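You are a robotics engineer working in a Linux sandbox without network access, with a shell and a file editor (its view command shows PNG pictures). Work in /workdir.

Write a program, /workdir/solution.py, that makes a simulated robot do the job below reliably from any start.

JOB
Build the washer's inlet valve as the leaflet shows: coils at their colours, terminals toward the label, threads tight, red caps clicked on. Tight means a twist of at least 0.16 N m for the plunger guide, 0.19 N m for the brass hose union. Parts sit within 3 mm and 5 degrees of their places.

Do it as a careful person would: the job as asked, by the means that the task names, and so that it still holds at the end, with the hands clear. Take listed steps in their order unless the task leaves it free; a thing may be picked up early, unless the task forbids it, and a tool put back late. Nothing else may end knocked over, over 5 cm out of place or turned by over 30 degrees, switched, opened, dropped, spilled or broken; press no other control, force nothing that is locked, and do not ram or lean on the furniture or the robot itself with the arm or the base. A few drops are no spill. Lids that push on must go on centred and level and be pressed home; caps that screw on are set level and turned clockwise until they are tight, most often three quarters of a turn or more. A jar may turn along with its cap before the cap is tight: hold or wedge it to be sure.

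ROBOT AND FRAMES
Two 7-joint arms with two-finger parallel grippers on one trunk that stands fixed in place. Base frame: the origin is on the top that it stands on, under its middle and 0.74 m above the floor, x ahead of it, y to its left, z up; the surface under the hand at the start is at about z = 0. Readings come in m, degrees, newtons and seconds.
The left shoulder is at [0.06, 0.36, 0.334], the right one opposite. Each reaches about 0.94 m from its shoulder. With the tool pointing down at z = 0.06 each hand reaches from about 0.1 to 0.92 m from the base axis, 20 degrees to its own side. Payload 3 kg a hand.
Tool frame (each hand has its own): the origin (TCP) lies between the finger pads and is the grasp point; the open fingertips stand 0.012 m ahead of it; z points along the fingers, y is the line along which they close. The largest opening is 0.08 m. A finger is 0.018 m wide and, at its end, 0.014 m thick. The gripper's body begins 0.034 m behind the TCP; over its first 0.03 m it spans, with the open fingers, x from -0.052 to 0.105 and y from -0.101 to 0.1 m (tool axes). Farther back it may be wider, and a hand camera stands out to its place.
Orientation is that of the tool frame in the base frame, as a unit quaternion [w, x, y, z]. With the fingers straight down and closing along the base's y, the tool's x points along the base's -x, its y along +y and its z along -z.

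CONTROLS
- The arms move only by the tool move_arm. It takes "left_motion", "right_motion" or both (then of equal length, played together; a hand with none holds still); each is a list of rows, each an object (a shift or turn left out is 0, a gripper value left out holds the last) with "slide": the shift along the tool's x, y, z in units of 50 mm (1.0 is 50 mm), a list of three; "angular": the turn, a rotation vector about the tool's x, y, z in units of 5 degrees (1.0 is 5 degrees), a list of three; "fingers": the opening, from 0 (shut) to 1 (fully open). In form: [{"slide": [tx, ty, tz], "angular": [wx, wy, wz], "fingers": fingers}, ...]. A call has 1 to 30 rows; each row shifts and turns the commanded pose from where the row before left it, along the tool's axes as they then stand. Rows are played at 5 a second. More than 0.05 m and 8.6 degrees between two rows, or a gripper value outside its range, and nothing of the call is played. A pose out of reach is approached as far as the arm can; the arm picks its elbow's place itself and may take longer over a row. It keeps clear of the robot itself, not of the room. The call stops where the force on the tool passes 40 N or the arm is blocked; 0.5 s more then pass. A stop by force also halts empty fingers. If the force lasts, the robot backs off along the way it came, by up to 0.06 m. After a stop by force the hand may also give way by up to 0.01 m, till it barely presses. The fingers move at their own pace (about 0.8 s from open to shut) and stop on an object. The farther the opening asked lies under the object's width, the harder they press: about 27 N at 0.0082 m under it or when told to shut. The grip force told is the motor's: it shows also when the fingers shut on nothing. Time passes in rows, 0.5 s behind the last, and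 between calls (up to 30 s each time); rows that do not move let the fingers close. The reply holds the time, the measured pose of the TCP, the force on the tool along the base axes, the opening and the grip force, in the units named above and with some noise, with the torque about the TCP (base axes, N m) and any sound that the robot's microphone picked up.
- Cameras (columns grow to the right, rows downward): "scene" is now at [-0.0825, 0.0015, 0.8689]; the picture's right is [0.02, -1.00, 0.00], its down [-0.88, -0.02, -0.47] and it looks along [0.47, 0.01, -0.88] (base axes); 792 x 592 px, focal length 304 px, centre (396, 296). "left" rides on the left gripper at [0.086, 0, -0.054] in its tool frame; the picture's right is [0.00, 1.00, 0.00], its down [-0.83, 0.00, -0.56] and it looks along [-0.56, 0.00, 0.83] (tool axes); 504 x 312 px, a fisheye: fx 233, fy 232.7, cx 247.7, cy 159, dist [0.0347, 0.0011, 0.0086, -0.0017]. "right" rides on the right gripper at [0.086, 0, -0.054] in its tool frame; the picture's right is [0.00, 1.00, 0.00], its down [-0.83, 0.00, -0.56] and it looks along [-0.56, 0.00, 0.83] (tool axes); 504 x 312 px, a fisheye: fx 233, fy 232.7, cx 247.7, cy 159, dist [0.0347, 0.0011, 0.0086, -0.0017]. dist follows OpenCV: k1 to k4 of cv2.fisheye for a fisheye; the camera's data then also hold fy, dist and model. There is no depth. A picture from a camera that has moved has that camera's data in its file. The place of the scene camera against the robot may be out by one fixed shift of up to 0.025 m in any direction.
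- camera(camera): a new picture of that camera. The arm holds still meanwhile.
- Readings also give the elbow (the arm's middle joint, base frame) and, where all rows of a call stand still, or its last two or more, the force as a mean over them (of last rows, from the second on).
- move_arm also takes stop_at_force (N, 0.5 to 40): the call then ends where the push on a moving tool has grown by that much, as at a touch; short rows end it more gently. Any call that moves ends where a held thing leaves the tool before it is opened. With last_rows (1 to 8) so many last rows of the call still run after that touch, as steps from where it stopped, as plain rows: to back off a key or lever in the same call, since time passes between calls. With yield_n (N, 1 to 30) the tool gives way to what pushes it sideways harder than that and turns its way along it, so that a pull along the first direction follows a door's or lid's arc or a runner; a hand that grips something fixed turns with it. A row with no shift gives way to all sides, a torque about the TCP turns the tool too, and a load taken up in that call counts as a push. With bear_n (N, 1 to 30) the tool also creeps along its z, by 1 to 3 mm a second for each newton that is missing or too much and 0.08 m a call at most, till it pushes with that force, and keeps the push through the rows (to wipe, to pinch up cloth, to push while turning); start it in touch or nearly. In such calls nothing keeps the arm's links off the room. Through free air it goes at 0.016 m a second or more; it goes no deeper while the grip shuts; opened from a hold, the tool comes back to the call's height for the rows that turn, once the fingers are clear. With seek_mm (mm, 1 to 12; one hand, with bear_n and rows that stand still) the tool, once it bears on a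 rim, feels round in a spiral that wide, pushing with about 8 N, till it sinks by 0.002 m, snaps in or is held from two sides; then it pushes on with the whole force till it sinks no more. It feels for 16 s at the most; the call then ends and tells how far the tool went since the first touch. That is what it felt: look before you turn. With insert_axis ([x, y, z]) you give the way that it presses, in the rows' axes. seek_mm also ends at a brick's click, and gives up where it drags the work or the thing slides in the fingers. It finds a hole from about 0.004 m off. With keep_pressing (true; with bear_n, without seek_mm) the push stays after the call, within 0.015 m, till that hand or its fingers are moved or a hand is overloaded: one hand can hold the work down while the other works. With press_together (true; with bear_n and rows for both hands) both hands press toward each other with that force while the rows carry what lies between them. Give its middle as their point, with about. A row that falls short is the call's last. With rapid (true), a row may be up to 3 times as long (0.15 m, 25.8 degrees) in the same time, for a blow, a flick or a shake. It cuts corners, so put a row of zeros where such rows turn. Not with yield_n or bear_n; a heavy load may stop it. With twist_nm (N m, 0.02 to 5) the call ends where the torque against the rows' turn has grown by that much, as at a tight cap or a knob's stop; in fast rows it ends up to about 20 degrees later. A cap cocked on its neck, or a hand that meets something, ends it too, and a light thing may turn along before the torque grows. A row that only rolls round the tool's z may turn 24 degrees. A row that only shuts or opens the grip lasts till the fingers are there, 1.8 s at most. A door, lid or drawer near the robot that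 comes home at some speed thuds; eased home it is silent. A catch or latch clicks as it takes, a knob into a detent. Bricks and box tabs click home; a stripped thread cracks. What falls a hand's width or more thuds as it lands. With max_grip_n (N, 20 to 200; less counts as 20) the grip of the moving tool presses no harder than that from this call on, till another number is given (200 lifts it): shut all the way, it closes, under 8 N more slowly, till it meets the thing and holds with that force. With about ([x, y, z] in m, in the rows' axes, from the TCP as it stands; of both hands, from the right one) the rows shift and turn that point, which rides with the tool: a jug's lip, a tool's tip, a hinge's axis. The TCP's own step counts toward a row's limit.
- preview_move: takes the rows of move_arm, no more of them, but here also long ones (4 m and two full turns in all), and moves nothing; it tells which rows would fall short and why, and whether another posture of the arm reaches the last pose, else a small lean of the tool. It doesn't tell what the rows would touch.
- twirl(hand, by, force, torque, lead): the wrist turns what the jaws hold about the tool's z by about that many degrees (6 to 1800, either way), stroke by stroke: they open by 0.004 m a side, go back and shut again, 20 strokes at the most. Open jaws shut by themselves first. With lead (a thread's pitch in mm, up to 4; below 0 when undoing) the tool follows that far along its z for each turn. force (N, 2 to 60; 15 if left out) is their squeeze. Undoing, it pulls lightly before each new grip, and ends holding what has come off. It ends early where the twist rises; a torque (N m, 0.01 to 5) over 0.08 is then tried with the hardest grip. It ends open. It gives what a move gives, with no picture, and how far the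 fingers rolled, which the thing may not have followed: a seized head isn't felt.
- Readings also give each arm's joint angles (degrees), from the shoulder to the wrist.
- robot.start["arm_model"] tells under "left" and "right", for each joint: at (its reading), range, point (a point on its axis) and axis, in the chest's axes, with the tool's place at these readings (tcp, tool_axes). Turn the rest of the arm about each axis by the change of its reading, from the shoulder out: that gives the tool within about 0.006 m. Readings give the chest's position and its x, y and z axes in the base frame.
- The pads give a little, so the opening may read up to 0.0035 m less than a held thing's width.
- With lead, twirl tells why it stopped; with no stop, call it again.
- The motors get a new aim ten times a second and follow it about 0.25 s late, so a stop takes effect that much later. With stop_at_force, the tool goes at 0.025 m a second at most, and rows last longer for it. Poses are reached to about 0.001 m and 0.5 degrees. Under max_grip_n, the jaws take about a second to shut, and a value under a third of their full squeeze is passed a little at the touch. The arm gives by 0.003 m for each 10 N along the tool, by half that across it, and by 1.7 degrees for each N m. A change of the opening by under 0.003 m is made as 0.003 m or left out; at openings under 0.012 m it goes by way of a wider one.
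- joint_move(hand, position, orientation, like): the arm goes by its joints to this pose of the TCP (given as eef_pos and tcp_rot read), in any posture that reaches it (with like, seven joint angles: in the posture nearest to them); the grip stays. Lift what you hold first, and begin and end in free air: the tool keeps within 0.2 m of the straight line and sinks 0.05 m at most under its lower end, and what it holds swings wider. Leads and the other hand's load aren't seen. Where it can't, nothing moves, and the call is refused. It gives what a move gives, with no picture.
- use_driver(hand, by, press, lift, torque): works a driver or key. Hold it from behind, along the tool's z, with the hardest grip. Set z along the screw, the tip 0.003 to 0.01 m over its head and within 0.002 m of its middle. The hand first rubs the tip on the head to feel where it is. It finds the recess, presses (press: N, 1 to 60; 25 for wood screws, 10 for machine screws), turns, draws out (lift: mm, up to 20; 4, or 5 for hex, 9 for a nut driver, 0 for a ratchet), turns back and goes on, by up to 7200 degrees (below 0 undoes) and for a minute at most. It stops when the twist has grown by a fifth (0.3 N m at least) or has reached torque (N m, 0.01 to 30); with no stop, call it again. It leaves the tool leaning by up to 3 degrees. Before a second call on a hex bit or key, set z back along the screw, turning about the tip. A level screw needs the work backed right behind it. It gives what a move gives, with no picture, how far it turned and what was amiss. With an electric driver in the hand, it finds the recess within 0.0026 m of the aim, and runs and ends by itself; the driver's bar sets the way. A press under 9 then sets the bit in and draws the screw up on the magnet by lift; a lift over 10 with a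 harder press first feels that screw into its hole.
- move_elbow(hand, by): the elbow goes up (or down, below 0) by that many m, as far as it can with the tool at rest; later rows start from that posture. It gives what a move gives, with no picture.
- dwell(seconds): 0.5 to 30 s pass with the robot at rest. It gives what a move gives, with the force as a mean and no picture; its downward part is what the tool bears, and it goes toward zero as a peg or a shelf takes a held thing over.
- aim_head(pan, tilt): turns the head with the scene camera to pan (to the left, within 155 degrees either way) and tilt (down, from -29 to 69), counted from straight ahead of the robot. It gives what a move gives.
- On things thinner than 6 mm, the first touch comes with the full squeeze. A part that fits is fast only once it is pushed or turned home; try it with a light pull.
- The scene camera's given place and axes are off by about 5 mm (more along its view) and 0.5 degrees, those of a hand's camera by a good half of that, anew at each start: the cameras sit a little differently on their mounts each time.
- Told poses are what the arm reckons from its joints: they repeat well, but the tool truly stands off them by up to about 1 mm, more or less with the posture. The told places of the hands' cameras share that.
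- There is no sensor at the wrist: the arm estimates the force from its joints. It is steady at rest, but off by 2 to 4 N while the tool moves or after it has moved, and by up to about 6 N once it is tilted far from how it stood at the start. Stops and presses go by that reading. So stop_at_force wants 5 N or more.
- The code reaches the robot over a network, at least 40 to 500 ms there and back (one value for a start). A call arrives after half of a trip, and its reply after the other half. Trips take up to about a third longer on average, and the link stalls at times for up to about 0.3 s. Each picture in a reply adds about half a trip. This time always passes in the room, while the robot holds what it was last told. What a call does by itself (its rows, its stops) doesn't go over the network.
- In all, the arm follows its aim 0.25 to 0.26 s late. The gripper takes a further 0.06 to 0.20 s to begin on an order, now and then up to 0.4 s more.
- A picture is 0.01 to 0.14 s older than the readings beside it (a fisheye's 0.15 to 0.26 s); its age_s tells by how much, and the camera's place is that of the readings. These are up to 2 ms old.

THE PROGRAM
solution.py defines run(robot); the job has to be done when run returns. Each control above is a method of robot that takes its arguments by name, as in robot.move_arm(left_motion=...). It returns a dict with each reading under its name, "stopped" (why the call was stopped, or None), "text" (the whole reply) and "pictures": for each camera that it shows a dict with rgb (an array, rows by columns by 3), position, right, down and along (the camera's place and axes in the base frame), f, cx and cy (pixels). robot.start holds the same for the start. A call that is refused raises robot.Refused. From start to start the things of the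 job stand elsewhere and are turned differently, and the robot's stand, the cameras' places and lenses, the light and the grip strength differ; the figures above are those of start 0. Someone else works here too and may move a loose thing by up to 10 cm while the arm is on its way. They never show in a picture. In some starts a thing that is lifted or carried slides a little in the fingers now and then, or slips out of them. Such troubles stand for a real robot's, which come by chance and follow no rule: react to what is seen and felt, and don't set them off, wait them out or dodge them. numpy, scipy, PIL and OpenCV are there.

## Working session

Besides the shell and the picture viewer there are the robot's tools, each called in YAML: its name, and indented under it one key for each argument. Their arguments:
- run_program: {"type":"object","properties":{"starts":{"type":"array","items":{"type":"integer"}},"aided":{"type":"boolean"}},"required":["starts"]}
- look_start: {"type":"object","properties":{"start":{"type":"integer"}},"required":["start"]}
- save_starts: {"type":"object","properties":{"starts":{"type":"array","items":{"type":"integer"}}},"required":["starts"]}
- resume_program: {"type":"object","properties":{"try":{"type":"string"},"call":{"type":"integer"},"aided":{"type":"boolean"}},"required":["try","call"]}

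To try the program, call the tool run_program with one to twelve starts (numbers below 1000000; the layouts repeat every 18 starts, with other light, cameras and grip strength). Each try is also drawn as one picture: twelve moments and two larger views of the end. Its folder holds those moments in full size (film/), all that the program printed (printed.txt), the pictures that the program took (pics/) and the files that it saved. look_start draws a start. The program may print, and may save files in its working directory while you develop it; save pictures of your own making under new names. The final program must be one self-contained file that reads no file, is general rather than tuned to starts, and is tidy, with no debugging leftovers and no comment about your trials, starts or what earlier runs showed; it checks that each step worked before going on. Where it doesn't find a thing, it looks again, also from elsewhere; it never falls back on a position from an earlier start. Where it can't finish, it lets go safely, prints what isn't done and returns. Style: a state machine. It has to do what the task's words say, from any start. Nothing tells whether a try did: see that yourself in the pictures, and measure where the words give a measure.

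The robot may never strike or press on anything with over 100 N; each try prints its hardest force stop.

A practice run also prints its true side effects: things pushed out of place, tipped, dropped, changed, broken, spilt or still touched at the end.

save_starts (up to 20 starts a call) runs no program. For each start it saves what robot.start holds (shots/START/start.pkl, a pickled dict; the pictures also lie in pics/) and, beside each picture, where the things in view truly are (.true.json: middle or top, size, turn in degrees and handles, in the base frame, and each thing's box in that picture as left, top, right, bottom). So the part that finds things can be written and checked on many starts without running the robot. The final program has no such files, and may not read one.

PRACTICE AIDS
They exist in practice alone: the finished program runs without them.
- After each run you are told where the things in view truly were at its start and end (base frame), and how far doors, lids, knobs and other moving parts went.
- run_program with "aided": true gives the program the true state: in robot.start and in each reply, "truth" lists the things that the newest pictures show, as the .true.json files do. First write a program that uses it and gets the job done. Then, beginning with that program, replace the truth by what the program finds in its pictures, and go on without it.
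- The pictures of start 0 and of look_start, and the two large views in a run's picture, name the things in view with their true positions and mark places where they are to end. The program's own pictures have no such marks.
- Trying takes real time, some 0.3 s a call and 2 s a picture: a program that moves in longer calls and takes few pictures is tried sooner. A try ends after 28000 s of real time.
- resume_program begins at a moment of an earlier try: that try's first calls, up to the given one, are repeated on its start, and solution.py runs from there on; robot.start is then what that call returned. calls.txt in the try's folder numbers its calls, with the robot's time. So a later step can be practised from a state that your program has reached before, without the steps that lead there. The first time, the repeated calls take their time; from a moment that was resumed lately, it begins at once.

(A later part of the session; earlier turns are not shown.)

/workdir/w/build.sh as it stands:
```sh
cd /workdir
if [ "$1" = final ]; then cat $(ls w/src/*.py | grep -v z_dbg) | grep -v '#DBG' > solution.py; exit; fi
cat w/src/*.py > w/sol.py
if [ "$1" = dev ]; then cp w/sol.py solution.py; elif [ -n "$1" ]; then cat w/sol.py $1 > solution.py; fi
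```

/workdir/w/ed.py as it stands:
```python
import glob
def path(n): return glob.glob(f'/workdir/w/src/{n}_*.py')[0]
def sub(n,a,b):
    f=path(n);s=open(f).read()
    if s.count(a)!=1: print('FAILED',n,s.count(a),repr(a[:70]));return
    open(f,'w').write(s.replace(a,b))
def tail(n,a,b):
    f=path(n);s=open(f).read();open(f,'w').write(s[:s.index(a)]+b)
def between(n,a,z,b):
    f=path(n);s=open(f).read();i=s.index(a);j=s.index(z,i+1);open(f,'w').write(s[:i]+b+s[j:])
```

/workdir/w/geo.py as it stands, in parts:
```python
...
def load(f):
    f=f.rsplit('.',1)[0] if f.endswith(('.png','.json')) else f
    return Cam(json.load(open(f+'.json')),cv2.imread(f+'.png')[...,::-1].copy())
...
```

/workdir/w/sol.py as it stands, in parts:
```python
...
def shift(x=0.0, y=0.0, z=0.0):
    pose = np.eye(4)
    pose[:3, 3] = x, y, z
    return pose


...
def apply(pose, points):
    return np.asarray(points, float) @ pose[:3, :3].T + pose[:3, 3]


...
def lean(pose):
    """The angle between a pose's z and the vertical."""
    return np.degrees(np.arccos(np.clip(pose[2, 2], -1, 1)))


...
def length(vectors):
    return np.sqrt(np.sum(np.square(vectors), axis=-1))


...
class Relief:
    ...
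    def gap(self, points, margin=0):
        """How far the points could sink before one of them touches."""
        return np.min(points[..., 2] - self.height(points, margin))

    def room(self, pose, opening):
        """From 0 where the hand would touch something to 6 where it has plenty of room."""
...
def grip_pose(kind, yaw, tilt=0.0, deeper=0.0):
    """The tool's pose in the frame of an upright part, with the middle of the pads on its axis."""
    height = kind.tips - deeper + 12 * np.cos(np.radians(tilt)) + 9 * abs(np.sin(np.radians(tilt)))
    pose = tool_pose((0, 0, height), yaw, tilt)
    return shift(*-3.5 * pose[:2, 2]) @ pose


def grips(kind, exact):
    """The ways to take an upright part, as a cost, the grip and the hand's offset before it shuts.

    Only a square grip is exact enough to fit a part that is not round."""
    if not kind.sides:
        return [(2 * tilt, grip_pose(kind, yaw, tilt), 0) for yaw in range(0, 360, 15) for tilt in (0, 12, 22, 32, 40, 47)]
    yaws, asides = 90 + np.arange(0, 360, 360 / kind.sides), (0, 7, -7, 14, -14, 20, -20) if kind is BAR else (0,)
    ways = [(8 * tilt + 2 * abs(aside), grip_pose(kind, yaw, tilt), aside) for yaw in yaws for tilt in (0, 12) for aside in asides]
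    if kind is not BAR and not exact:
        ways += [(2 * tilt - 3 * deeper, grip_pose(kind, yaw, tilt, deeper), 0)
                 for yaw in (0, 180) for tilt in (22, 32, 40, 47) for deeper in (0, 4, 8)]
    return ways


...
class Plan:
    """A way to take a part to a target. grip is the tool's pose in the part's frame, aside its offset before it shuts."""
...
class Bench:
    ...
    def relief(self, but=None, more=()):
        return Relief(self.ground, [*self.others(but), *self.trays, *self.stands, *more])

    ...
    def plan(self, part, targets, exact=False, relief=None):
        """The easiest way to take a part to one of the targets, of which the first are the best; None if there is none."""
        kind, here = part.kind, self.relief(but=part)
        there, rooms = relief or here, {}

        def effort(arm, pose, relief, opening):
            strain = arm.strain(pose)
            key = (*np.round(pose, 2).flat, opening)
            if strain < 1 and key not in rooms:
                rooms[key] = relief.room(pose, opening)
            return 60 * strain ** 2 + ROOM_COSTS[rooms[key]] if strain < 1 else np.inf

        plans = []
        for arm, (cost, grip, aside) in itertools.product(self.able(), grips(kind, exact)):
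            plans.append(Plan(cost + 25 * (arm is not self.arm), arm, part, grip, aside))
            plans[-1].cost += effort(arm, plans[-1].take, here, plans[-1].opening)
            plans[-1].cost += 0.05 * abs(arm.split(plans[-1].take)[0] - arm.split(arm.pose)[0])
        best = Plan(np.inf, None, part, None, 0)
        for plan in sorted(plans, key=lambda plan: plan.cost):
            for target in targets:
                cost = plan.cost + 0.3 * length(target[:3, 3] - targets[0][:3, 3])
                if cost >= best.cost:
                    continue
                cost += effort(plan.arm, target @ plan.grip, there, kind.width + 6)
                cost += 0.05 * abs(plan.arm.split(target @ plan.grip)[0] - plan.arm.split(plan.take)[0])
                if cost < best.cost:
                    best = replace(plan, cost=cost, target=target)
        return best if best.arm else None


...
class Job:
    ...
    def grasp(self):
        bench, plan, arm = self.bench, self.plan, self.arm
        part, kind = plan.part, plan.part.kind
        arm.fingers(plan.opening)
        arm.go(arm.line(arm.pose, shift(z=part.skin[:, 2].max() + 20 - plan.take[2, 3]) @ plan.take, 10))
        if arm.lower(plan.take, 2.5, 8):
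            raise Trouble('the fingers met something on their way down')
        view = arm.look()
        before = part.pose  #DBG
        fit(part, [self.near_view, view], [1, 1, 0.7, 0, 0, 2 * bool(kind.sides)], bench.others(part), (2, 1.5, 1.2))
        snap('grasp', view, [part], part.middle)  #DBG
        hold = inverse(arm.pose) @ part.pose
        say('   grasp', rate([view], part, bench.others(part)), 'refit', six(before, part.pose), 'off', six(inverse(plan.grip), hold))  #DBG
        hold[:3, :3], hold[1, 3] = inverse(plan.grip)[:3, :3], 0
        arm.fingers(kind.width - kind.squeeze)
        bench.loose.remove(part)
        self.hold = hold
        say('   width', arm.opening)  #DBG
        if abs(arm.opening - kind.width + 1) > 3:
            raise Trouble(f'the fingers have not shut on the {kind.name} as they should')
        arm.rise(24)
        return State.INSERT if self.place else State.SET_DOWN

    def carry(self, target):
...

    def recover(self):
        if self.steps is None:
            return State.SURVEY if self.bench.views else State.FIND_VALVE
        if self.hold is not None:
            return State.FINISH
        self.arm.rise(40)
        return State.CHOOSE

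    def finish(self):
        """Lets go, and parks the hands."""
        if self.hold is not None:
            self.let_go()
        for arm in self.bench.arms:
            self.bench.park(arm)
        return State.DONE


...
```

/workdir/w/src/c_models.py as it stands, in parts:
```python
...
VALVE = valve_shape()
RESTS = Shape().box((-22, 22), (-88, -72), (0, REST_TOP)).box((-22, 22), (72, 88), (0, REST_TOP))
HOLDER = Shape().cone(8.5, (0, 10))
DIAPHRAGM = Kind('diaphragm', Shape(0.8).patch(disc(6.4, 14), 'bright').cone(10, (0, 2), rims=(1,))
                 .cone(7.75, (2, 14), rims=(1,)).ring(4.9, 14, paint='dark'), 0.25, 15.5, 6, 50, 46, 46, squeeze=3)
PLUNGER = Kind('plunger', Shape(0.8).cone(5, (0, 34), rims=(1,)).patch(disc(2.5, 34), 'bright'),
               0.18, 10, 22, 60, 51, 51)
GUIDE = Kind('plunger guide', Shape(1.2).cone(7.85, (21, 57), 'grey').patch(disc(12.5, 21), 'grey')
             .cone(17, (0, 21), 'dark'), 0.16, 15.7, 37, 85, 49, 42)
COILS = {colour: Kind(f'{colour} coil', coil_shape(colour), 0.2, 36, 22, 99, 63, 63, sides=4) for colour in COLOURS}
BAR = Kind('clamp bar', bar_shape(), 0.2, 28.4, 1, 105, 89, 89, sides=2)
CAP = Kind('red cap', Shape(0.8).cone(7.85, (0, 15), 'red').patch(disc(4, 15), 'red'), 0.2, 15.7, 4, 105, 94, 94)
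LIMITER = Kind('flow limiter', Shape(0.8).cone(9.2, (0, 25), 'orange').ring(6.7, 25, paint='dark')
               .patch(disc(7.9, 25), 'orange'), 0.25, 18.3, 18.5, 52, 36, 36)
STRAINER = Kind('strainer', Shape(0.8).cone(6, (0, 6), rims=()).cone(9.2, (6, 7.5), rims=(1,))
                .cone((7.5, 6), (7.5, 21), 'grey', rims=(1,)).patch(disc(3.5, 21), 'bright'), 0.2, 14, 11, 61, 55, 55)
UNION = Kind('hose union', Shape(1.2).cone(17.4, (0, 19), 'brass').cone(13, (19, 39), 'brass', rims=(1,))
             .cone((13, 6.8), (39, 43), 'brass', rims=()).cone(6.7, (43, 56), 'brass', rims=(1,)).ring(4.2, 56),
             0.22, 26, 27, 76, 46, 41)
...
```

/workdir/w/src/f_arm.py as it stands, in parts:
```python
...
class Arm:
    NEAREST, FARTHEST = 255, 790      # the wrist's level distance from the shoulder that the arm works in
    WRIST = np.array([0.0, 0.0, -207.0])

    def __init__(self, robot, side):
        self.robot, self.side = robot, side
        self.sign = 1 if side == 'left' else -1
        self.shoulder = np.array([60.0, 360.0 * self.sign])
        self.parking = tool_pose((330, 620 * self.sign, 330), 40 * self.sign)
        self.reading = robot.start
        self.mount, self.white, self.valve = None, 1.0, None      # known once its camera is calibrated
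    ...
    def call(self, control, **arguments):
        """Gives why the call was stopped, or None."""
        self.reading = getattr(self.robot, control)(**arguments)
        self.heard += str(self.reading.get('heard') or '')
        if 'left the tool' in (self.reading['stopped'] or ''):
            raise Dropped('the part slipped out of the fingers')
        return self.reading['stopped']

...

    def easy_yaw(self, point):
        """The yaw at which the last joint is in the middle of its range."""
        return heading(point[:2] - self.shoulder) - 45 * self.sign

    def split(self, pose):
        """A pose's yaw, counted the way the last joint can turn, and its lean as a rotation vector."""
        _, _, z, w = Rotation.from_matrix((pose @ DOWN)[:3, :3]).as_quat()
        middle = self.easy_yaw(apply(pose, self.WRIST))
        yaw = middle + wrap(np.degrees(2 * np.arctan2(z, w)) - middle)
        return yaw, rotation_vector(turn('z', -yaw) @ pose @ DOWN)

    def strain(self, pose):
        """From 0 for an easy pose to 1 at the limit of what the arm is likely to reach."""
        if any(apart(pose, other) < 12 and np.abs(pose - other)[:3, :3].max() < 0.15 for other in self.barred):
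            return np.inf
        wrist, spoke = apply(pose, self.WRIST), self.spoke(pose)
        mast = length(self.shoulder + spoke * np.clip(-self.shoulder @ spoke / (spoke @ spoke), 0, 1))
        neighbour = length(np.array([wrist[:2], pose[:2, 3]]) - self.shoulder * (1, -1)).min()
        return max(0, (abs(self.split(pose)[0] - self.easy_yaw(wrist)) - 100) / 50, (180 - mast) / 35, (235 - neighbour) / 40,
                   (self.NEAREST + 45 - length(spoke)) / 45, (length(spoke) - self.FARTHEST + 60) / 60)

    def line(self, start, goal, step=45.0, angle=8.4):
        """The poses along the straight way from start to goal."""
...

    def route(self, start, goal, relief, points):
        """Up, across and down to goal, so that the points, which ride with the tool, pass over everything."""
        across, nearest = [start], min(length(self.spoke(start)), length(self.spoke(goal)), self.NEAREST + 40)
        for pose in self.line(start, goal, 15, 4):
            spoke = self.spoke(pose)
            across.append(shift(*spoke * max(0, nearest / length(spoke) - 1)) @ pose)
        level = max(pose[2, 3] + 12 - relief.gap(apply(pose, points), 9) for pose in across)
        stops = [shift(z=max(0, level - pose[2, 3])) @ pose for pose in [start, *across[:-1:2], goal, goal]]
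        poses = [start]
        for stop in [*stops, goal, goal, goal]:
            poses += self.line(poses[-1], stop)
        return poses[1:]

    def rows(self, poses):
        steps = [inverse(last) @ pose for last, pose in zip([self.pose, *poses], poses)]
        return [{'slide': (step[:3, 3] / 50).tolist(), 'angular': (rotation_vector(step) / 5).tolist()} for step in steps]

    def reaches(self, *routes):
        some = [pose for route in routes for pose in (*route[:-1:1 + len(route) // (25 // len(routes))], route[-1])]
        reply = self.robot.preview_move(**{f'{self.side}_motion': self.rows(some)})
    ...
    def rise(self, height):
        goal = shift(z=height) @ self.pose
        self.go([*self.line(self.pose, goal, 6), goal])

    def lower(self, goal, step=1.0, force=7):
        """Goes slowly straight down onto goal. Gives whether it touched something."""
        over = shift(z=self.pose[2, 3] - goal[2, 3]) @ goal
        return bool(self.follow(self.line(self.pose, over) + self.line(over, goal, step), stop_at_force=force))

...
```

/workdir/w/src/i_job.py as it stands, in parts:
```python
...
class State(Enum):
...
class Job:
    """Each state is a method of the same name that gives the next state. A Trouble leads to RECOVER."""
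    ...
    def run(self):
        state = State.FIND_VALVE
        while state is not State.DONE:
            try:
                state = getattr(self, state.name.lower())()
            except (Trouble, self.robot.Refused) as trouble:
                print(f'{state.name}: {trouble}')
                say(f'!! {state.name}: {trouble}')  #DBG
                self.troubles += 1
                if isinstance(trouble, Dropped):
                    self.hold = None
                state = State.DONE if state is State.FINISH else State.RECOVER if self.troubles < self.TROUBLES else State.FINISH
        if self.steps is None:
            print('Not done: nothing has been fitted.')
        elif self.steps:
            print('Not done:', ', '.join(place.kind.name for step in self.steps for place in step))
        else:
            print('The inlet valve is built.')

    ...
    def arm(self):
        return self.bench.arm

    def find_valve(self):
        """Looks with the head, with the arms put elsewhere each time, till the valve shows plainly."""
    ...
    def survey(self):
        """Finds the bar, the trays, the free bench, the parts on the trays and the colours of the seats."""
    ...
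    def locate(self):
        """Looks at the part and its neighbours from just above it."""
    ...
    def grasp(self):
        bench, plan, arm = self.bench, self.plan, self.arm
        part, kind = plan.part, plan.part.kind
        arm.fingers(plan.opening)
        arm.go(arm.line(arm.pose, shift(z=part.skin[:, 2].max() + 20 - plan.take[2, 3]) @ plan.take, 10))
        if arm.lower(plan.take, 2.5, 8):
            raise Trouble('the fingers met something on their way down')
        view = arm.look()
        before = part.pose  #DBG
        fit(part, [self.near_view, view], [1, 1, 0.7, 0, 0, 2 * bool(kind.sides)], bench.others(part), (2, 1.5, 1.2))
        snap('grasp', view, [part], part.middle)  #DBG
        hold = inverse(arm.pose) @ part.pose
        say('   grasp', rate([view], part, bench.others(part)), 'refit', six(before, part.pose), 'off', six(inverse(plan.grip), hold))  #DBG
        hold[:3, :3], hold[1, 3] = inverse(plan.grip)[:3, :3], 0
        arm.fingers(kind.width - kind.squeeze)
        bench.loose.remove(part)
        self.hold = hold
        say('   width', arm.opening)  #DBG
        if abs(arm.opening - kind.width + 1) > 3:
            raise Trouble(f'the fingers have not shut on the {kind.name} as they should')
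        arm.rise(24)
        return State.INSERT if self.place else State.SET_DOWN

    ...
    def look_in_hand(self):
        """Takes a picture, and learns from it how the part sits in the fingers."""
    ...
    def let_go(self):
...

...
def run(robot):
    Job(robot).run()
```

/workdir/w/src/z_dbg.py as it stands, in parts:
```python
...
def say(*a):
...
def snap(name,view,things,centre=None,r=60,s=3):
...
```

```bash
cd /workdir; tail -n +18 runs/028_start1/log.txt | cut -c1-250; ls runs/028_start1/*.jpg
```

```text
   hose union 0.42@363,295 0.14@344,-312 0.12@351,289 0.11@378,297
survey ['blue', 'yellow', 'green'] [] 100.70
== clamp bar t101 left cost 234 at [460.1  10.7  14. ] yaw -90>-60 tilt 0 aside -7 to [178.2  19.5   0. ] q3 37.40
   locate [(0.92, array([-0.1, -1. ,  0. ,  0. ,  0. , -0.1]))] 
   grasp 0.88 refit [ 0.  -0.   0.3  0.   0.  -0. ] off [ 7.1 -0.2  0.6  0.1 -0.1 -0.1]
   width 27.40
   in hand 0.70 [-0.1 -0.3 -0.2 -0.  -0.1 -0.1] [-0.3  0.1 -0.2]
   down [-0.5 -0.6  0.6] [-0.3, 0.6, 0.3] True
== diaphragm t153 left cost 47 at [258.8 277.5   4. ] yaw -30>-30 tilt 22 aside 0 to [364.3  57.2  46. ] q3 135.60
   locate [(0.8, array([-0. , -0.4,  0. ,  0. ,  0. ,  0. ]))] ragm:0.87 ragm:0.78 nger:0.49 nger:0.10 nger:0.35 iter:0.54 nion:0.00
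   grasp 0.67 refit [ 0.1 -0.1  0.4  0.   0.   0. ] off [ 0.2 -0.1  0.6  0.1 -0.1 -0.4]
   width 12.60
   in hand 0.40 [ 0.1 -0.2  0.2  0.   0.8 -0. ] [-0.3 -0.1  0.2]
   valve [ 0.7 -0.6  0.3  0.   0.   0. ]
   aim [-0.1  0.1] [-0. -0. -0.]
   touch -1.38 [-0.4 -0.3] [1.0, -0.1, 1.6] False 
   check 0.84 [-0.3 -0.2 -0.4]
== diaphragm t184 left cost 89 at [213.7 270.    4. ] yaw -30>-60 tilt 32 aside 0 to [364.2  -0.8  46. ] q3 120.40
   locate [(0.85, array([ 0.2, -0.4,  0. ,  0. ,  0. ,  0. ]))] ragm:0.89 nger:0.01 nger:0.31 nger:0.00 iter:0.00
   grasp 0.66 refit [ 0.1 -0.1 -0.2  0.   0.   0. ] off [ 0.   0.  -0.8 -0.2  0.2  0.1]
   width 13.20
   in hand 0.35 [ 0.2  0.1  0.1  0.  -0.1  0. ] [ 0.3 -0.   0.1]
   valve [ 0.6 -0.9  0.5  0.   0.  -0.1]
   aim [0.2 0.2] [ 0.2 -0.1 -0.2]
   touch -1.76 [ 0.6 -0. ] [1.0, -0.4, 3.7] False 
   check 0.84 [-0.1 -0.  -0.8]
== diaphragm t217 left cost 133 at [168.3 262.6   4. ] yaw -30>-210 tilt 32 aside 0 to [364.1 -58.8  46. ] q3 51.40
   preview 23 left hand would fall short: row 9, 10, 11 (row 9: the arm would meet the robot's body; short by 0.004 m and 0.0 degrees; another posture of the arm reaches the last pose)
   straightened [50.6, 7.7, 1.5, 105.4, -4.7, 98.7, -7.6]
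   preview 21 left hand would fall short: row 8, 9, 10, 14 (row 8: the arm would meet the robot's body; short by 0.039 m and 0.0 degrees; another posture of the arm reaches the last pose)
   preview 24 left hand would fall short: row 21, 22 (row 21: the arm would meet the robot's body; short by 0.008 m and 0.0 degrees; no clear posture reaches the last pose from here; it does with the tool turned by [-3.0, 14.0, 6.0] degrees abo
== diaphragm t222 left cost 158 at [168.3 262.6   4. ] yaw 15>15 tilt 47 aside 0 to [364.1 -58.8  46. ] q3 1.50
   preview 21 left hand would fall short: row 7, 8, 9, 10, 11 (row 7: joint 4 at its end (1 is at the shoulder); short by 0.009 m and 2.0 degrees; another posture of the arm reaches the last pose)
   preview 24 left hand would fall short: row 18 (row 18: joint 4 at its end (1 is at the shoulder); short by 0.009 m and 2.0 degrees; no clear posture reaches the last pose from here; it does with the tool turned by [-4.0, 14.0, 0.0] degrees a
== diaphragm t222 left cost 182 at [168.3 262.6   4. ] yaw -90>-195 tilt 40 aside 0 to [364.1 -58.8  46. ] q3 1.50
   preview 24 left hand would fall short: row 17 (row 17: the arm would meet the robot's body; short by 0.007 m and 2.0 degrees; another posture of the arm reaches the last pose)
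== diaphragm t222 left cost 183 at [168.3 262.6   4. ] yaw -90>15 tilt 40 aside 0 to [364.1 -58.8  46. ] q3 1.50
   preview 24 left hand would fall short: row 16 (row 16: the arm would meet the robot's body; short by 0.025 m and 7.0 degrees; another posture of the arm reaches the last pose)
== diaphragm t222 left cost 183 at [168.3 262.6   4. ] yaw -90>-210 tilt 40 aside 0 to [364.1 -58.8  46. ] q3 1.50
   preview 21 left hand would fall short: row 17 (row 17: the arm would meet the robot's body; short by 0.06 m and 19.0 degrees; another posture of the arm reaches the last pose)
== diaphragm t222 left cost 188 at [168.3 262.6   4. ] yaw -90>30 tilt 40 aside 0 to [364.1 -58.8  46. ] q3 1.50
   preview 21 left hand would fall short: row 15 (row 15: the arm would meet the robot's body; short by 0.02 m and 6.0 degrees; another posture of the arm reaches the last pose)
== diaphragm t222 left cost 197 at [168.3 262.6   4. ] yaw -90>-225 tilt 40 aside 0 to [364.1 -58.8  46. ] q3 1.50
   preview 21 left hand would fall short: row 17, 20, 21 (row 17: the arm would meet the robot's body; short by 0.031 m and 11.0 degrees; another posture of the arm reaches the last pose)
== diaphragm t222 left cost 204 at [168.3 262.6   4. ] yaw -90>45 tilt 40 aside 0 to [364.1 -58.8  46. ] q3 1.50
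   preview 21 left hand would fall short: row 15 (row 15: the arm would meet the robot's body; short by 0.018 m and 6.0 degrees; another posture of the arm reaches the last pose)
== diaphragm t222 left cost 230 at [168.3 262.6   4. ] yaw -90>-240 tilt 40 aside 0 to [364.1 -58.8  46. ] q3 1.50
   preview 22 left hand would fall short: row 18, 19, 20, 21, 22 (row 18: the arm would meet the robot's body; short by 0.049 m and 20.0 degrees; another posture of the arm reaches the last pose)
== diaphragm t222 left cost 231 at [168.3 262.6   4. ] yaw -90>60 tilt 40 aside 0 to [364.1 -58.8  46. ] q3 1.50
   preview 22 left hand would fall short: row 15 (row 15: the arm would meet the robot's body; short by 0.007 m and 3.0 degrees; another posture of the arm reaches the last pose)
== diaphragm t222 left cost 262 at [168.3 262.6   4. ] yaw -90>-0 tilt 40 aside 0 to [364.1 -58.8  46. ] q3 1.50
   preview 24 left hand would fall short: row 16 (row 16: the arm would meet the robot's body; short by 0.026 m and 6.0 degrees; another posture of the arm reaches the last pose)
== diaphragm t222 left cost 262 at [168.3 262.6   4. ] yaw -90>-180 tilt 40 aside 0 to [364.1 -58.8  46. ] q3 1.50
   preview 24 left hand would fall short: row 17 (row 17: the arm would meet the robot's body; short by 0.029 m and 7.0 degrees; another posture of the arm reaches the last pose)
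== diaphragm t222 left cost 202 at [168.3 262.6   4. ] yaw -90>-90 tilt 40 aside 0 to [226.4 103.4   0. ] q3 1.50
   preview 20 left hand would fall short: row 16 (row 16: the arm would meet the robot's body; short by 0.052 m and 0.0 degrees; another posture of the arm reaches the last pose)
== diaphragm t222 left cost 203 at [168.3 262.6   4. ] yaw -90>-90 tilt 40 aside 0 to [202.4 103.4   0. ] q3 1.50
   preview 20 left hand would fall short: row 16 (row 16: the arm would meet the robot's body; short by 0.058 m and 0.0 degrees; another posture of the arm reaches the last pose)
== diaphragm t222 left cost 229 at [168.3 262.6   4. ] yaw -90>-90 tilt 40 aside 0 to [190.4  91.5   0. ] q3 1.50
   preview 20 left hand would fall short: row 16 (row 16: the arm would meet the robot's body; short by 0.055 m and 0.0 degrees; another posture of the arm reaches the last pose)
== diaphragm t222 left cost 239 at [168.3 262.6   4. ] yaw -90>-90 tilt 40 aside 0 to [226.4  91.4   0. ] q3 1.50
   preview 20 left hand would fall short: row 16 (row 16: the arm would meet the robot's body; short by 0.051 m and 0.0 degrees; another posture of the arm reaches the last pose)
== diaphragm t222 left cost 241 at [168.3 262.6   4. ] yaw -90>-90 tilt 40 aside 0 to [202.4  91.4   0. ] q3 1.50
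   preview 20 left hand would fall short: row 16 (row 16: the arm would meet the robot's body; short by 0.056 m and 0.0 degrees; another posture of the arm reaches the last pose)
== diaphragm t222 left cost 279 at [168.3 262.6   4. ] yaw -90>-90 tilt 40 aside 0 to [238.4  91.4   0. ] q3 1.50
   preview 20 left hand would fall short: row 16 (row 16: the arm would meet the robot's body; short by 0.052 m and 0.0 degrees; another posture of the arm reaches the last pose)
== diaphragm t222 left cost 286 at [168.3 262.6   4. ] yaw -90>-90 tilt 40 aside 0 to [238.4 115.4   0. ] q3 1.50
   preview 20 left hand would fall short: row 16 (row 16: the arm would meet the robot's body; short by 0.057 m and 0.0 degrees; another posture of the arm reaches the last pose)
== diaphragm t222 left cost 304 at [168.3 262.6   4. ] yaw -90>-90 tilt 40 aside 0 to [406.9 403.1   0. ] q3 1.50
   preview 22 left hand would fall short: row 17, 18, 19, 20, 21, 22 (row 17: the arm would meet the robot's body; short by 0.028 m and 0.0 degrees; another posture of the arm reaches the last pose)
!! CHOOSE: there is no way to take the diaphragm
== diaphragm t267 left cost 311 at [168.3 262.6   4. ] yaw -90>-90 tilt 40 aside 0 to [418.9 391.1   0. ] q3 1.90
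   preview 19 left hand would fall short: row 14, 15, 16, 17, 18, 19 (row 14: the arm would meet the robot's body; short by 0.037 m and 0.0 degrees; another posture of the arm reaches the last pose)
== diaphragm t267 left cost 320 at [168.3 262.6   4. ] yaw -90>-90 tilt 40 aside 0 to [ 238.  -112.6    0. ] q3 1.90
   preview 20 left hand would fall short: row 13, 18 (row 13: the arm would meet the robot's body; short by 0.059 m and 0.0 degrees; another posture of the arm reaches the last pose)
== diaphragm t267 left cost 328 at [168.3 262.6   4. ] yaw -90>-90 tilt 40 aside 0 to [430.9 403.    0. ] q3 1.90
   preview 19 left hand would fall short: row 14, 15, 16, 17, 18, 19 (row 14: the arm would meet the robot's body; short by 0.036 m and 0.0 degrees; another posture of the arm reaches the last pose)
== diaphragm t267 left cost 339 at [168.3 262.6   4. ] yaw -90>-90 tilt 40 aside 0 to [ 429.9 -149.     0. ] q3 1.90
   preview 19 left hand would fall short: row 12 (row 12: the arm would meet the robot's body; short by 0.015 m and 0.0 degrees; another posture of the arm reaches the last pose)
== diaphragm t267 left cost 341 at [168.3 262.6   4. ] yaw 0>-0 tilt 40 aside 0 to [202.3  67.4   0. ] q3 1.90
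   locate [(0.9, array([ 0.4, -0.2,  0. ,  0. ,  0. ,  0. ]))] nger:0.00 nger:0.00
   grasp 0.71 refit [ 0.1 -0.  -0.8  0.   0.   0. ] off [ 0.  -0.2 -0.9  0.2 -0.1  0.2]
   width 12.90
   in hand 0.00 [-0.1  0.3 -0.   0.  -0.2 -0. ] [-0.   0.3 -0.1]
!! SET_DOWN: the diaphragm is not seen in the fingers
   straightened [-42.8, -30.4, -0.9, 149.1, -0.7, 61.4, -3.5]
runs/028_start1/dbg_001_grasp.jpg
runs/028_start1/dbg_002_grasp.jpg
runs/028_start1/dbg_003_hover.jpg
runs/028_start1/dbg_004_check.jpg
runs/028_start1/dbg_005_grasp.jpg
runs/028_start1/dbg_006_hover.jpg
runs/028_start1/dbg_007_check.jpg
runs/028_start1/dbg_008_grasp.jpg
runs/028_start1/dbg_009_gone.jpg
```

```bash
cd /workdir; cat > w/m.py <<'E'
import sys,cv2,numpy as np,glob
def tile(ims,cols):
    h=max(i.shape[0] for i in ims);w=max(i.shape[1] for i in ims)
    t=[np.pad(i,((0,h-i.shape[0]+2),(0,w-i.shape[1]+2),(0,0))) for i in ims]
    while len(t)%cols: t.append(t[0]*0)
    return np.vstack([np.hstack(t[i:i+cols]) for i in range(0,len(t),cols)])
cols=int(sys.argv[1]);w=int(sys.argv[2])
ims=[cv2.imread(f) for f in sys.argv[3:]]
cv2.imwrite('/workdir/w/a.png',tile([cv2.resize(i,None,fx=w/i.shape[1],fy=w/i.shape[1],interpolation=cv2.INTER_AREA) for i in ims],cols))
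E
python3 w/m.py 4 363 runs/028_start1/dbg_00{2,5,8,9}*.jpg; cp w/a.png w/b.png; python3 w/m.py 1 1000 runs/028_start1/dbg_006*.jpg; python3 -c "
import cv2,numpy as np
a=cv2.imread('w/b.png');b=cv2.imread('w/a.png');cv2.imwrite('w/a.png',np.vstack([a,np.pad(b,((0,0),(0,a.shape[1]-b.shape[1]),(0,0)))]))"
```

```text
(no output)
```

View /workdir/w/a.png

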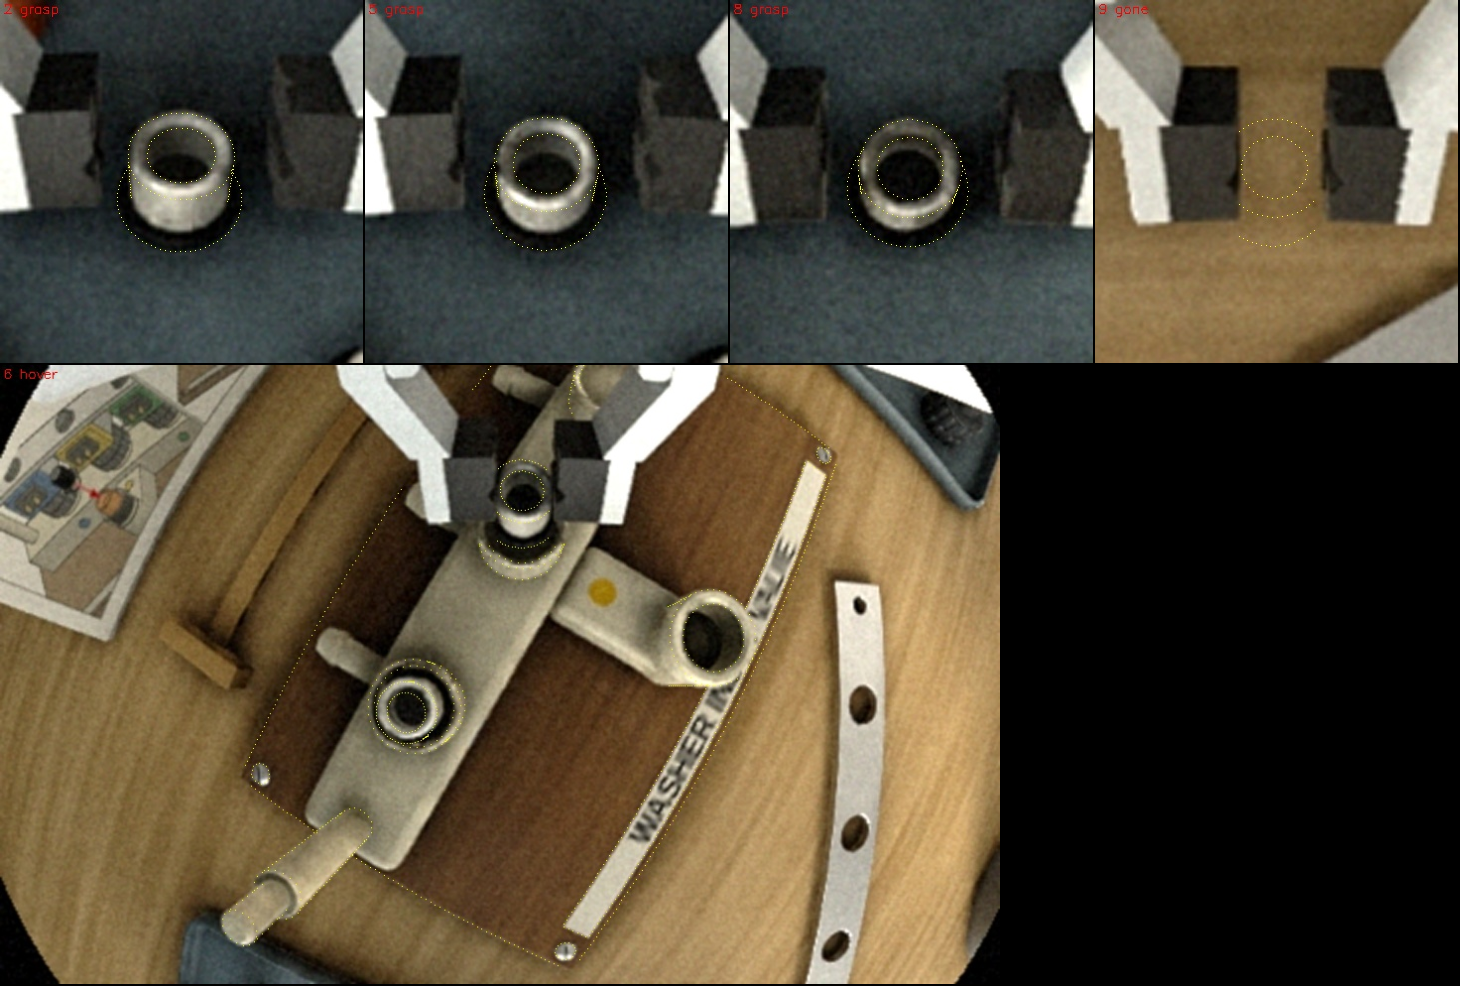

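```bash
cd /workdir; for d in runs/00[3-9]* runs/01[0-2]*; do echo "$d: $(grep -m3 '^grip' $d/printed.txt | sed 's/.*F \[/F [/' | tr '\n' '|' | cut -c1-260)  $(grep -o "pick(.*" $d/solution.py | tail -n +2| head -2 | tr '\n' ' ' | cut -c1-150)"; done; head -12 runs/017_start1/printed.txt | cut -c1-200
```

```text
runs/003_start9:   
runs/004_start9:   
runs/005_start9:   
runs/006_start9:   
runs/007_start9:   
runs/008_start0:   
runs/008_start15:   
runs/009_start9: F [-0.3  0.4  0.9] T [-0.06, -0.02, -0.04] w 0.0084 14.5 None {}|F [-0.3 -1.   1.2] T [0.07, 0.01, 0.2] w 0.008 15.4 None {}|F [-0.2  0.5 -1.8] T [0.08, 0.14, 0.15] w 0.0049 0.1 None {'stops so far': '1, the hardest at 40 N'}|  pick(Rr,(.2473,.2566),0.0095,140,0,0.0155) pick(Rr,(.2013,.2534),0.0095,140,0,0.0155) 
runs/010_start9: F [-0.5 -0.7  1.2] T [-0.03, -0.04, -0.01] w 0.0136 1.5  {}|F [-0.7 -0.7  0.3] T [0.02, -0.17, 0.04] w 0.0129 1.4  {}|F [-0.3 -0.3 -0.1] T [-0.09, -0.12, 0.05] w 0.0123 2.1  {}|  pick(Rr,(.2473,.2566),0.0095,140,0,0.0155,0.002) pick(Rr,(.2013,.2534),0.0095,140,0,0.0155,0.003) 
runs/011_start9: F [0.1 0.4 2.6] T [-0.07, -0.03, 0.02] w 0.0129 1.9  {}|F [-0.7 -1.4 -0.6] T [0.04, -0.04, 0.13] w 0.0129 0.0  {}|F [-1.7 -0.9  0.8] T [0.04, -0.2, 0.04] w 0.0109 3.9  {'stops so far': '1, the hardest at 40 N'}|  pick(Rr,(.2473,.2566),0.0085,140,0,0.0155,0.003) pick(Rr,(.2013,.2534),0.0085,140,0,0.0155,0.003) 
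runs/012_start9:   head: cannot open 'runs/017_start1/printed.txt' for reading: No such file or directory
```

```bash
cd /workdir/w; python3 - <<'E'
from ed import *
sub('f',"""    NEAREST, FARTHEST = 255, 790      # the wrist's level distance from the shoulder that the arm works in
""","""    NEAREST, FARTHEST = 213, 705      # how near to the shoulder and how far from it the wrist's middle gets
""")
sub('f','''    def easy_yaw(self, point):''','''    def span(self, pose):
        """The distance from the shoulder to the wrist's middle, which lies 88 mm off the tool's axis."""
        way = pose[:3, :3].T @ (apply(pose, self.WRIST) - (*self.shoulder, 334))
        return np.hypot(length(way[:2]) - 88, way[2])

    def easy_yaw(self, point):''')
sub('f','''                   (self.NEAREST + 45 - length(spoke)) / 45, (length(spoke) - self.FARTHEST + 60) / 60)''',
'''                   1 + max(self.NEAREST - self.span(pose), self.span(pose) - self.FARTHEST) / 50)''')
between('f','    def route(','    def rows(','''    def route(self, start, goal, relief, points):
        """Up, across and down to goal, so that the points, which ride with the tool, pass low over everything."""
        poses = [start, *self.line(start, goal, 12, 4)]
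        steps = np.arange(len(poses))
        for _ in range(3):
            for step, pose in enumerate(poses):
                spoke = self.spoke(pose)
                out = np.clip(self.NEAREST + 35 - self.span(pose), 0, 5 * min(step, steps[-1] - step))
                poses[step] = shift(*spoke * out / length(spoke)) @ pose
            need = np.array([pose[2, 3] + max(0, 12 - relief.gap(apply(pose, points), 9)) for pose in poses])
            need = np.max(need - 12 * np.maximum(np.abs(steps[:, None] - steps) - 1, 0), axis=1)
            need = np.minimum(np.maximum.accumulate(need), np.maximum.accumulate(need[::-1])[::-1])
            poses = [shift(z=height - pose[2, 3]) @ pose for pose, height in zip(poses, need)]
        way = [start]
        for stop in (poses[0], *poses[:-1:2], poses[-1], poses[-1], goal, goal, goal):
            way += self.line(way[-1], stop, 35)
        return way[1:]

''')
sub('h','''            strain = arm.strain(pose)
''','''            strain = max(arm.strain(pose), arm.strain(shift(z=40) @ pose))
''')
sub('h','''                cost += 0.05 * abs(plan.arm.split(target @ plan.grip)[0] - plan.arm.split(plan.take)[0])
''','''                swing = abs(plan.arm.split(target @ plan.grip)[0] - plan.arm.split(plan.take)[0])
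                cost += swing * (0.05 + 0.01 * (180 - lean(plan.take)))
''')
sub('i','''        state = State.FIND_VALVE
''','''        state = State.FIND_VALVE
        state = dev_resume(self, state)  #DBG
''')
sub('i','''            try:
                state = getattr''','''            dev_save(self, state)  #DBG
            try:
                state = getattr''')
sub('i','''    Job(robot).run()''','''    robot = Counted(robot)  #DBG
    Job(robot).run()''')
sub('i',"say('   width', arm.opening)","say('   width', arm.opening, arm.reading[arm.side + '_grasp_force'])")
E
cat >> src/z_dbg.py <<'E'
import pickle as _pickle
RESUME=None
class Counted:
    def __init__(self,r): self._r=r;self.n=0;self.start=r.start;self.Refused=r.Refused
    def __getattr__(self,k):
        def f(**a):
            self.n+=1;return getattr(self._r,k)(**a)
        return f
def _table(job):
    t={'robot':job.robot,'VALVE':VALVE,'RESTS':RESTS,'HOLDER':HOLDER}
    t.update({k:v for k,v in globals().items() if isinstance(v,type) and k in ('Thing','Part','Shape','Arm','Bench','Plan','View','Kind')})
    for k in [DIAPHRAGM,PLUNGER,GUIDE,BAR,CAP,LIMITER,STRAINER,UNION,*COILS.values()]: t[k.name]=k;t[k.name+' shape']=k.shape
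    return t
def dev_save(job,state):
    if state.name not in('CHOOSE','RECOVER','SEARCH','SCREW'): return
    ids={id(v):k for k,v in _table(job).items()}
    class P(_pickle.Pickler):
        def persistent_id(self,o): return ids.get(id(o))
    d=dict(job.__dict__);d['near_view']=None;views=job.bench.views;job.bench.views=[None]*bool(views);g=job.bench.ground
    first=not _os.path.exists('ground.npz')
    if first and np.ndim(g): np.savez_compressed('ground.npz',g=np.float16(g))
    job.bench.ground=None
    P(open(f'st_{job.robot.n}.pkl','wb')).dump((state.name,job.robot.n,d));job.bench.views=views;job.bench.ground=g
    say(f'[{job.robot.n}]') if state.name!='CHOOSE' else None
def dev_load(job,f):
    t=_table(job)
    class U(_pickle.Unpickler):
        def persistent_load(self,k): return t[k]
    name,n,d=U(open(f,'rb')).load();job.__dict__.update(d);job.bench.ground=np.load(_os.path.dirname(f)+'/ground.npz')['g'].astype(float)
    job.robot.n=n;return State[name]
def dev_resume(job,state):
    if not RESUME: return state
    state=dev_load(job,RESUME)
    for a in job.bench.arms: a.call('dwell',seconds=0.5)
    return state
E
sed -i 's/say(f.== {p.part.kind.name} t/say(f'"'"'== [{self.robot.n}] {p.part.kind.name} t/' src/i_job.py
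cat > r_exp.py <<'E'

def run(robot):
    job=Job(Counted(robot));job.find_valve();job.survey();dev_save(job,State.CHOOSE);b=job.bench;arm=b.arm;print('calls',job.robot.n)
    part=max((p for p in b.loose if p.kind is DIAPHRAGM),key=lambda p:p.pose[0,3])
    for tilt,deeper,ask in [(40,0,12.5),(47,0,12.5),(47,0,10.5),(47,1.5,12.5),(47,1.5,10.5),(47,3,10.5),(40,1.5,10.5),(40,1.5,8.5),(32,1.5,10.5),(12,1.5,8.5)]:
        plan=min((Plan(0,arm,part,grip_pose(DIAPHRAGM,y,tilt,deeper),0) for y in range(-75,46,15)),key=lambda p:-b.relief(part).room(p.take,26)+3*arm.strain(shift(z=40)@p.take))
        job.plan=plan;job.place=None;DIAPHRAGM.squeeze=15.5-ask;say('==',tilt,deeper,ask,b.relief(part).room(plan.take,26))
        try:
            job.locate();job.grasp();z=part.pose[2,3]
            say('   lifted',arm.opening,arm.reading['left_grasp_force'])
            v=job.look_in_hand();snap('held',v,[part],part.middle)
        except Trouble as t: say('!!',t)
        arm.lower(shift(z=-23.7)@arm.pose,2);part.pose=shift(*part.pose[:2,3],4);job.let_go()
        if part not in b.loose: b.loose.append(part)
E
sed -i 's/if abs(arm.opening - kind.width + 1) > 3:/if kind is not DIAPHRAGM and abs(arm.opening - kind.width + 1) > 3:/' src/i_job.py
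bash build.sh w/r_exp.py; cd ..; python3 -c "import solution"
```

```text
(no output)
```

run_program:
  starts: [1]

```text
start 1: the program ran to its end; ended at 332 s after 187 calls; force stops 1, the hardest at 40 N; side effects: none; picture: runs/029_start1/film.png
truly, at the start (base frame, m): rubber diaphragm middle [0.168, 0.264, 0.011], turned 99.0 degrees; steel plunger middle [0.199, 0.202, 0.021], turned 99.0 degrees; blue coil middle [0.271, -0.294, 0.017], turned -94.0 degrees; rubber diaphragm middle [0.213, 0.271, 0.011], turned 99.0 degrees; steel plunger middle [0.248, 0.21, 0.021], turned 99.0 degrees; yellow coil middle [0.345, -0.308, 0.017], turned -108.0 degrees; rubber diaphragm middle [0.259, 0.278, 0.011], turned 99.0 degrees; steel plunger middle [0.297, 0.218, 0.021], turned 99.0 degrees; green coil middle [0.196, -0.278, 0.017], turned -98.0 degrees; clamp bar middle [0.461, 0.012, 0.017], turned -90.0 degrees; flow limiter middle [0.311, 0.287, 0.017], turned 99.0 degrees; mesh strainer middle [0.366, 0.229, 0.015], turned 99.0 degrees; plunger guide middle [0.206, -0.213, 0.033], turned 78.0 degrees; plunger guide middle [0.271, -0.226, 0.033], turned 78.0 degrees; plunger guide middle [0.335, -0.24, 0.033], turned 78.0 degrees; push cap middle [0.402, -0.254, 0.012], turned 78.0 degrees
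truly, at the end (base frame, m): rubber diaphragm middle [0.168, 0.264, 0.011], turned 99.0 degrees; steel plunger middle [0.199, 0.202, 0.021], turned 99.0 degrees; blue coil middle [0.271, -0.294, 0.017], turned -94.0 degrees; rubber diaphragm middle [0.214, 0.271, 0.011], turned 99.0 degrees; steel plunger middle [0.248, 0.21, 0.021], turned 99.0 degrees; yellow coil middle [0.345, -0.308, 0.017], turned -108.0 degrees; rubber diaphragm middle [0.253, 0.279, 0.011], turned 117.0 degrees; steel plunger middle [0.297, 0.218, 0.021], turned 99.0 degrees; green coil middle [0.196, -0.278, 0.017], turned -98.0 degrees; clamp bar middle [0.461, 0.012, 0.017], turned -90.0 degrees; flow limiter middle [0.311, 0.287, 0.017], turned 99.0 degrees; mesh strainer middle [0.366, 0.229, 0.015], turned 99.0 degrees; plunger guide middle [0.206, -0.213, 0.033], turned 78.0 degrees; plunger guide middle [0.271, -0.226, 0.033], turned 78.0 degrees; plunger guide middle [0.335, -0.24, 0.033], turned 78.0 degrees; push cap middle [0.402, -0.254, 0.012], turned 78.0 degrees
calls 47
```

```bash
cd /workdir; d=$(ls -d runs/* | tail -1); tail -n +20 $d/log.txt | grep -v locate | cut -c1-150; ls $d | grep -v dbg; python3 w/m.py 5 300 $d/dbg_*{held,gone}*.jpg 2>/dev/null || python3 w/m.py 5 300 $d/dbg_*held*.jpg
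```

```text
== 40 0 12.50 2
   grasp 0.83 refit [ 0.2  0.  -1.   0.   0.   0. ] off [-0.7  0.3 -1.6  0.2  0.1 -0.1]
   width 12.60 2.30
   lifted 12.30 2.10
   in hand 0.60 [-0.7 -0.  -0.2  0.  -1.4 -0. ] [-0.2  0.1 -0.3]
== 47 0 12.50 0
   grasp 0.91 refit [ 0.2  0.  -1.3  0.   0.   0. ] off [-0.1  1.  -1.2  0.2  0.4 -0. ]
   width 12.60 1.80
   lifted 12.60 1.10
   in hand 0.67 [-0.1 -0.1 -0.1  0.  -0.1  0. ] [-0.1  0.  -0.1]
== 47 0 10.50 0
   grasp 0.88 refit [ 0.2 -0.  -1.2  0.   0.   0. ] off [ 0.2 -0.3 -1.  -0.1 -0.1  0.4]
   width 8.70 10.60
   lifted 10.40 0.00
   in hand 0.08 [ 0.2  0.3 -0.2  0.  -2.3 -0. ] [ 0.6 -1.  -0.3]
!! the diaphragm is not seen in the fingers
== 47 1.50 12.50 0
   grasp 0.88 refit [ 0.2 -0.  -1.2  0.   0.   0. ] off [-0.2 -0.2 -1.2  0.   0.   0.1]
   width 12.90 1.10
   lifted 12.90 1.80
   in hand 0.81 [-0.3  0.7 -0.6  0.  -2.6  0. ] [ 0.8 -0.4 -0.7]
== 47 1.50 10.50 0
   grasp 0.89 refit [ 0.2 -0.  -1.2  0.   0.   0. ] off [ 0.6 -0.1 -1.   0.1 -0.1  0.1]
   width 8.70 9.50
   lifted 10.10 0.10
   in hand 0.04 [ 0.1 -0.1 -0.1  0.  -2.  -0. ] [ 0.1 -0.8 -0.1]
!! the diaphragm is not seen in the fingers
== 47 3 10.50 0
   grasp 0.89 refit [ 0.2 -0.2 -1.6  0.   0.   0. ] off [ 0.9 -0.3 -1.   0.4 -0.4  0.1]
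   width 10.90 4.00
   lifted 10.90 3.50
   in hand 0.56 [-0.4 -0.1 -0.2  0.   0.7  0. ] [-0.3  0.6 -0.2]
== 40 1.50 10.50 1
   grasp 0.83 refit [ 0.3 -0.1 -1.2  0.   0.   0. ] off [ 0.2 -0.8 -0.9 -0.  -0.1 -0.2]
   width 10.40 5.10
   lifted 10.40 4.70
   in hand 0.40 [-0.5  0.1 -0.3  0.  -0.4 -0. ] [-0.3  0.3 -0.3]
== 40 1.50 8.50 1
   grasp 0.79 refit [ 0.3 -0.2 -1.   0.   0.   0. ] off [ 1.2 -0.1 -1.3 -0.   0.   0.1]
   width 7.30 22.00
   lifted 9.80 6.10
   in hand 0.32 [-0.3  0.2 -0.1 -0.   1.4 -0. ] [-0.6  0.5 -0.1]
== 32 1.50 10.50 4
   grasp 0.74 refit [ 0.3 -0.1 -0.3  0.   0.   0. ] off [-0.1  0.2 -0.   0.2 -0.1 -0.1]
   width 10.40 7.20
   lifted 10.90 0.00
   in hand 0.08 [-0.3 -0.1 -0.1  0.  -0.2  0. ] [-0.2 -0.  -0.2]
!! the diaphragm is not seen in the fingers
== 12 1.50 8.50 6
   grasp 0.67 refit [-0.2  0.1  0.7  0.   0.   0. ] off [-0.2  0.4  1.3  0.1 -0.  -0.3]
   width 9.50 7.20
   lifted 9.50 7.30
   in hand 0.27 [ 0.2 -0.   0.1 -0.   0.1  0. ] [ 0.1 -0.1  0.2]
calls.txt
film
film.png
ground.npz
log.txt
pics
printed.txt
solution.py
st_47.pkl
```

View /workdir/w/a.png

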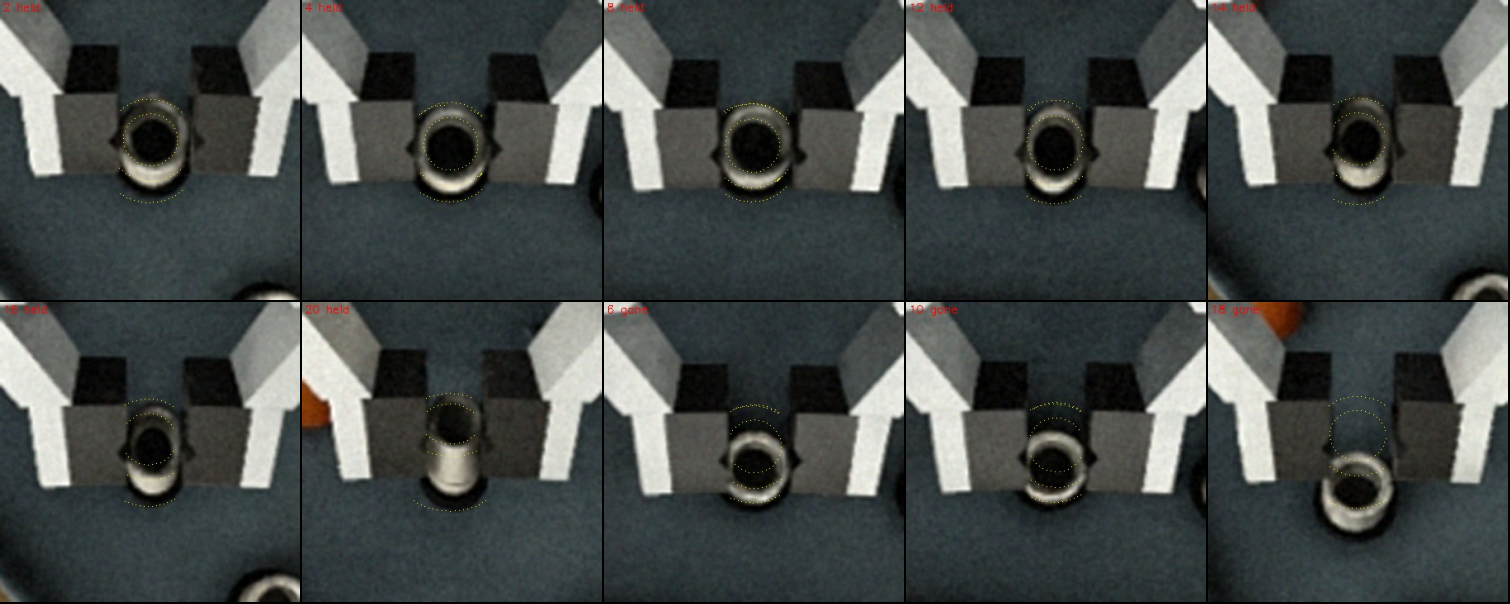

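```bash
cd /workdir/w; python3 - <<'E'
from ed import *
sub('h','''        return [(2 * tilt, grip_pose(kind, yaw, tilt), 0) for yaw in range(0, 360, 15) for tilt in (0, 12, 22, 32, 40, 47)]''',
'''        return [(2 * tilt, grip_pose(kind, yaw, tilt, tilt / 30), 0) for yaw in range(0, 360, 15) for tilt in (0, 12, 22, 32, 40, 47)]''')
sub('i','''        arm.rise(24)
''','''        arm.rise(24)
        self.look_in_hand()
''')
between('i','    def recover(','    def finish(','''    def recover(self):
        if self.steps is None:
            return State.SURVEY if self.bench.views else State.FIND_VALVE
        if self.hold is not None and self.plan.part.kind is not DIAPHRAGM:
            return State.FINISH
        self.hold = None
        self.arm.rise(30)
        return State.CHOOSE

''')
E
bash build.sh dev; cd ..; python3 -c "import solution"
```

```text
(no output)
```

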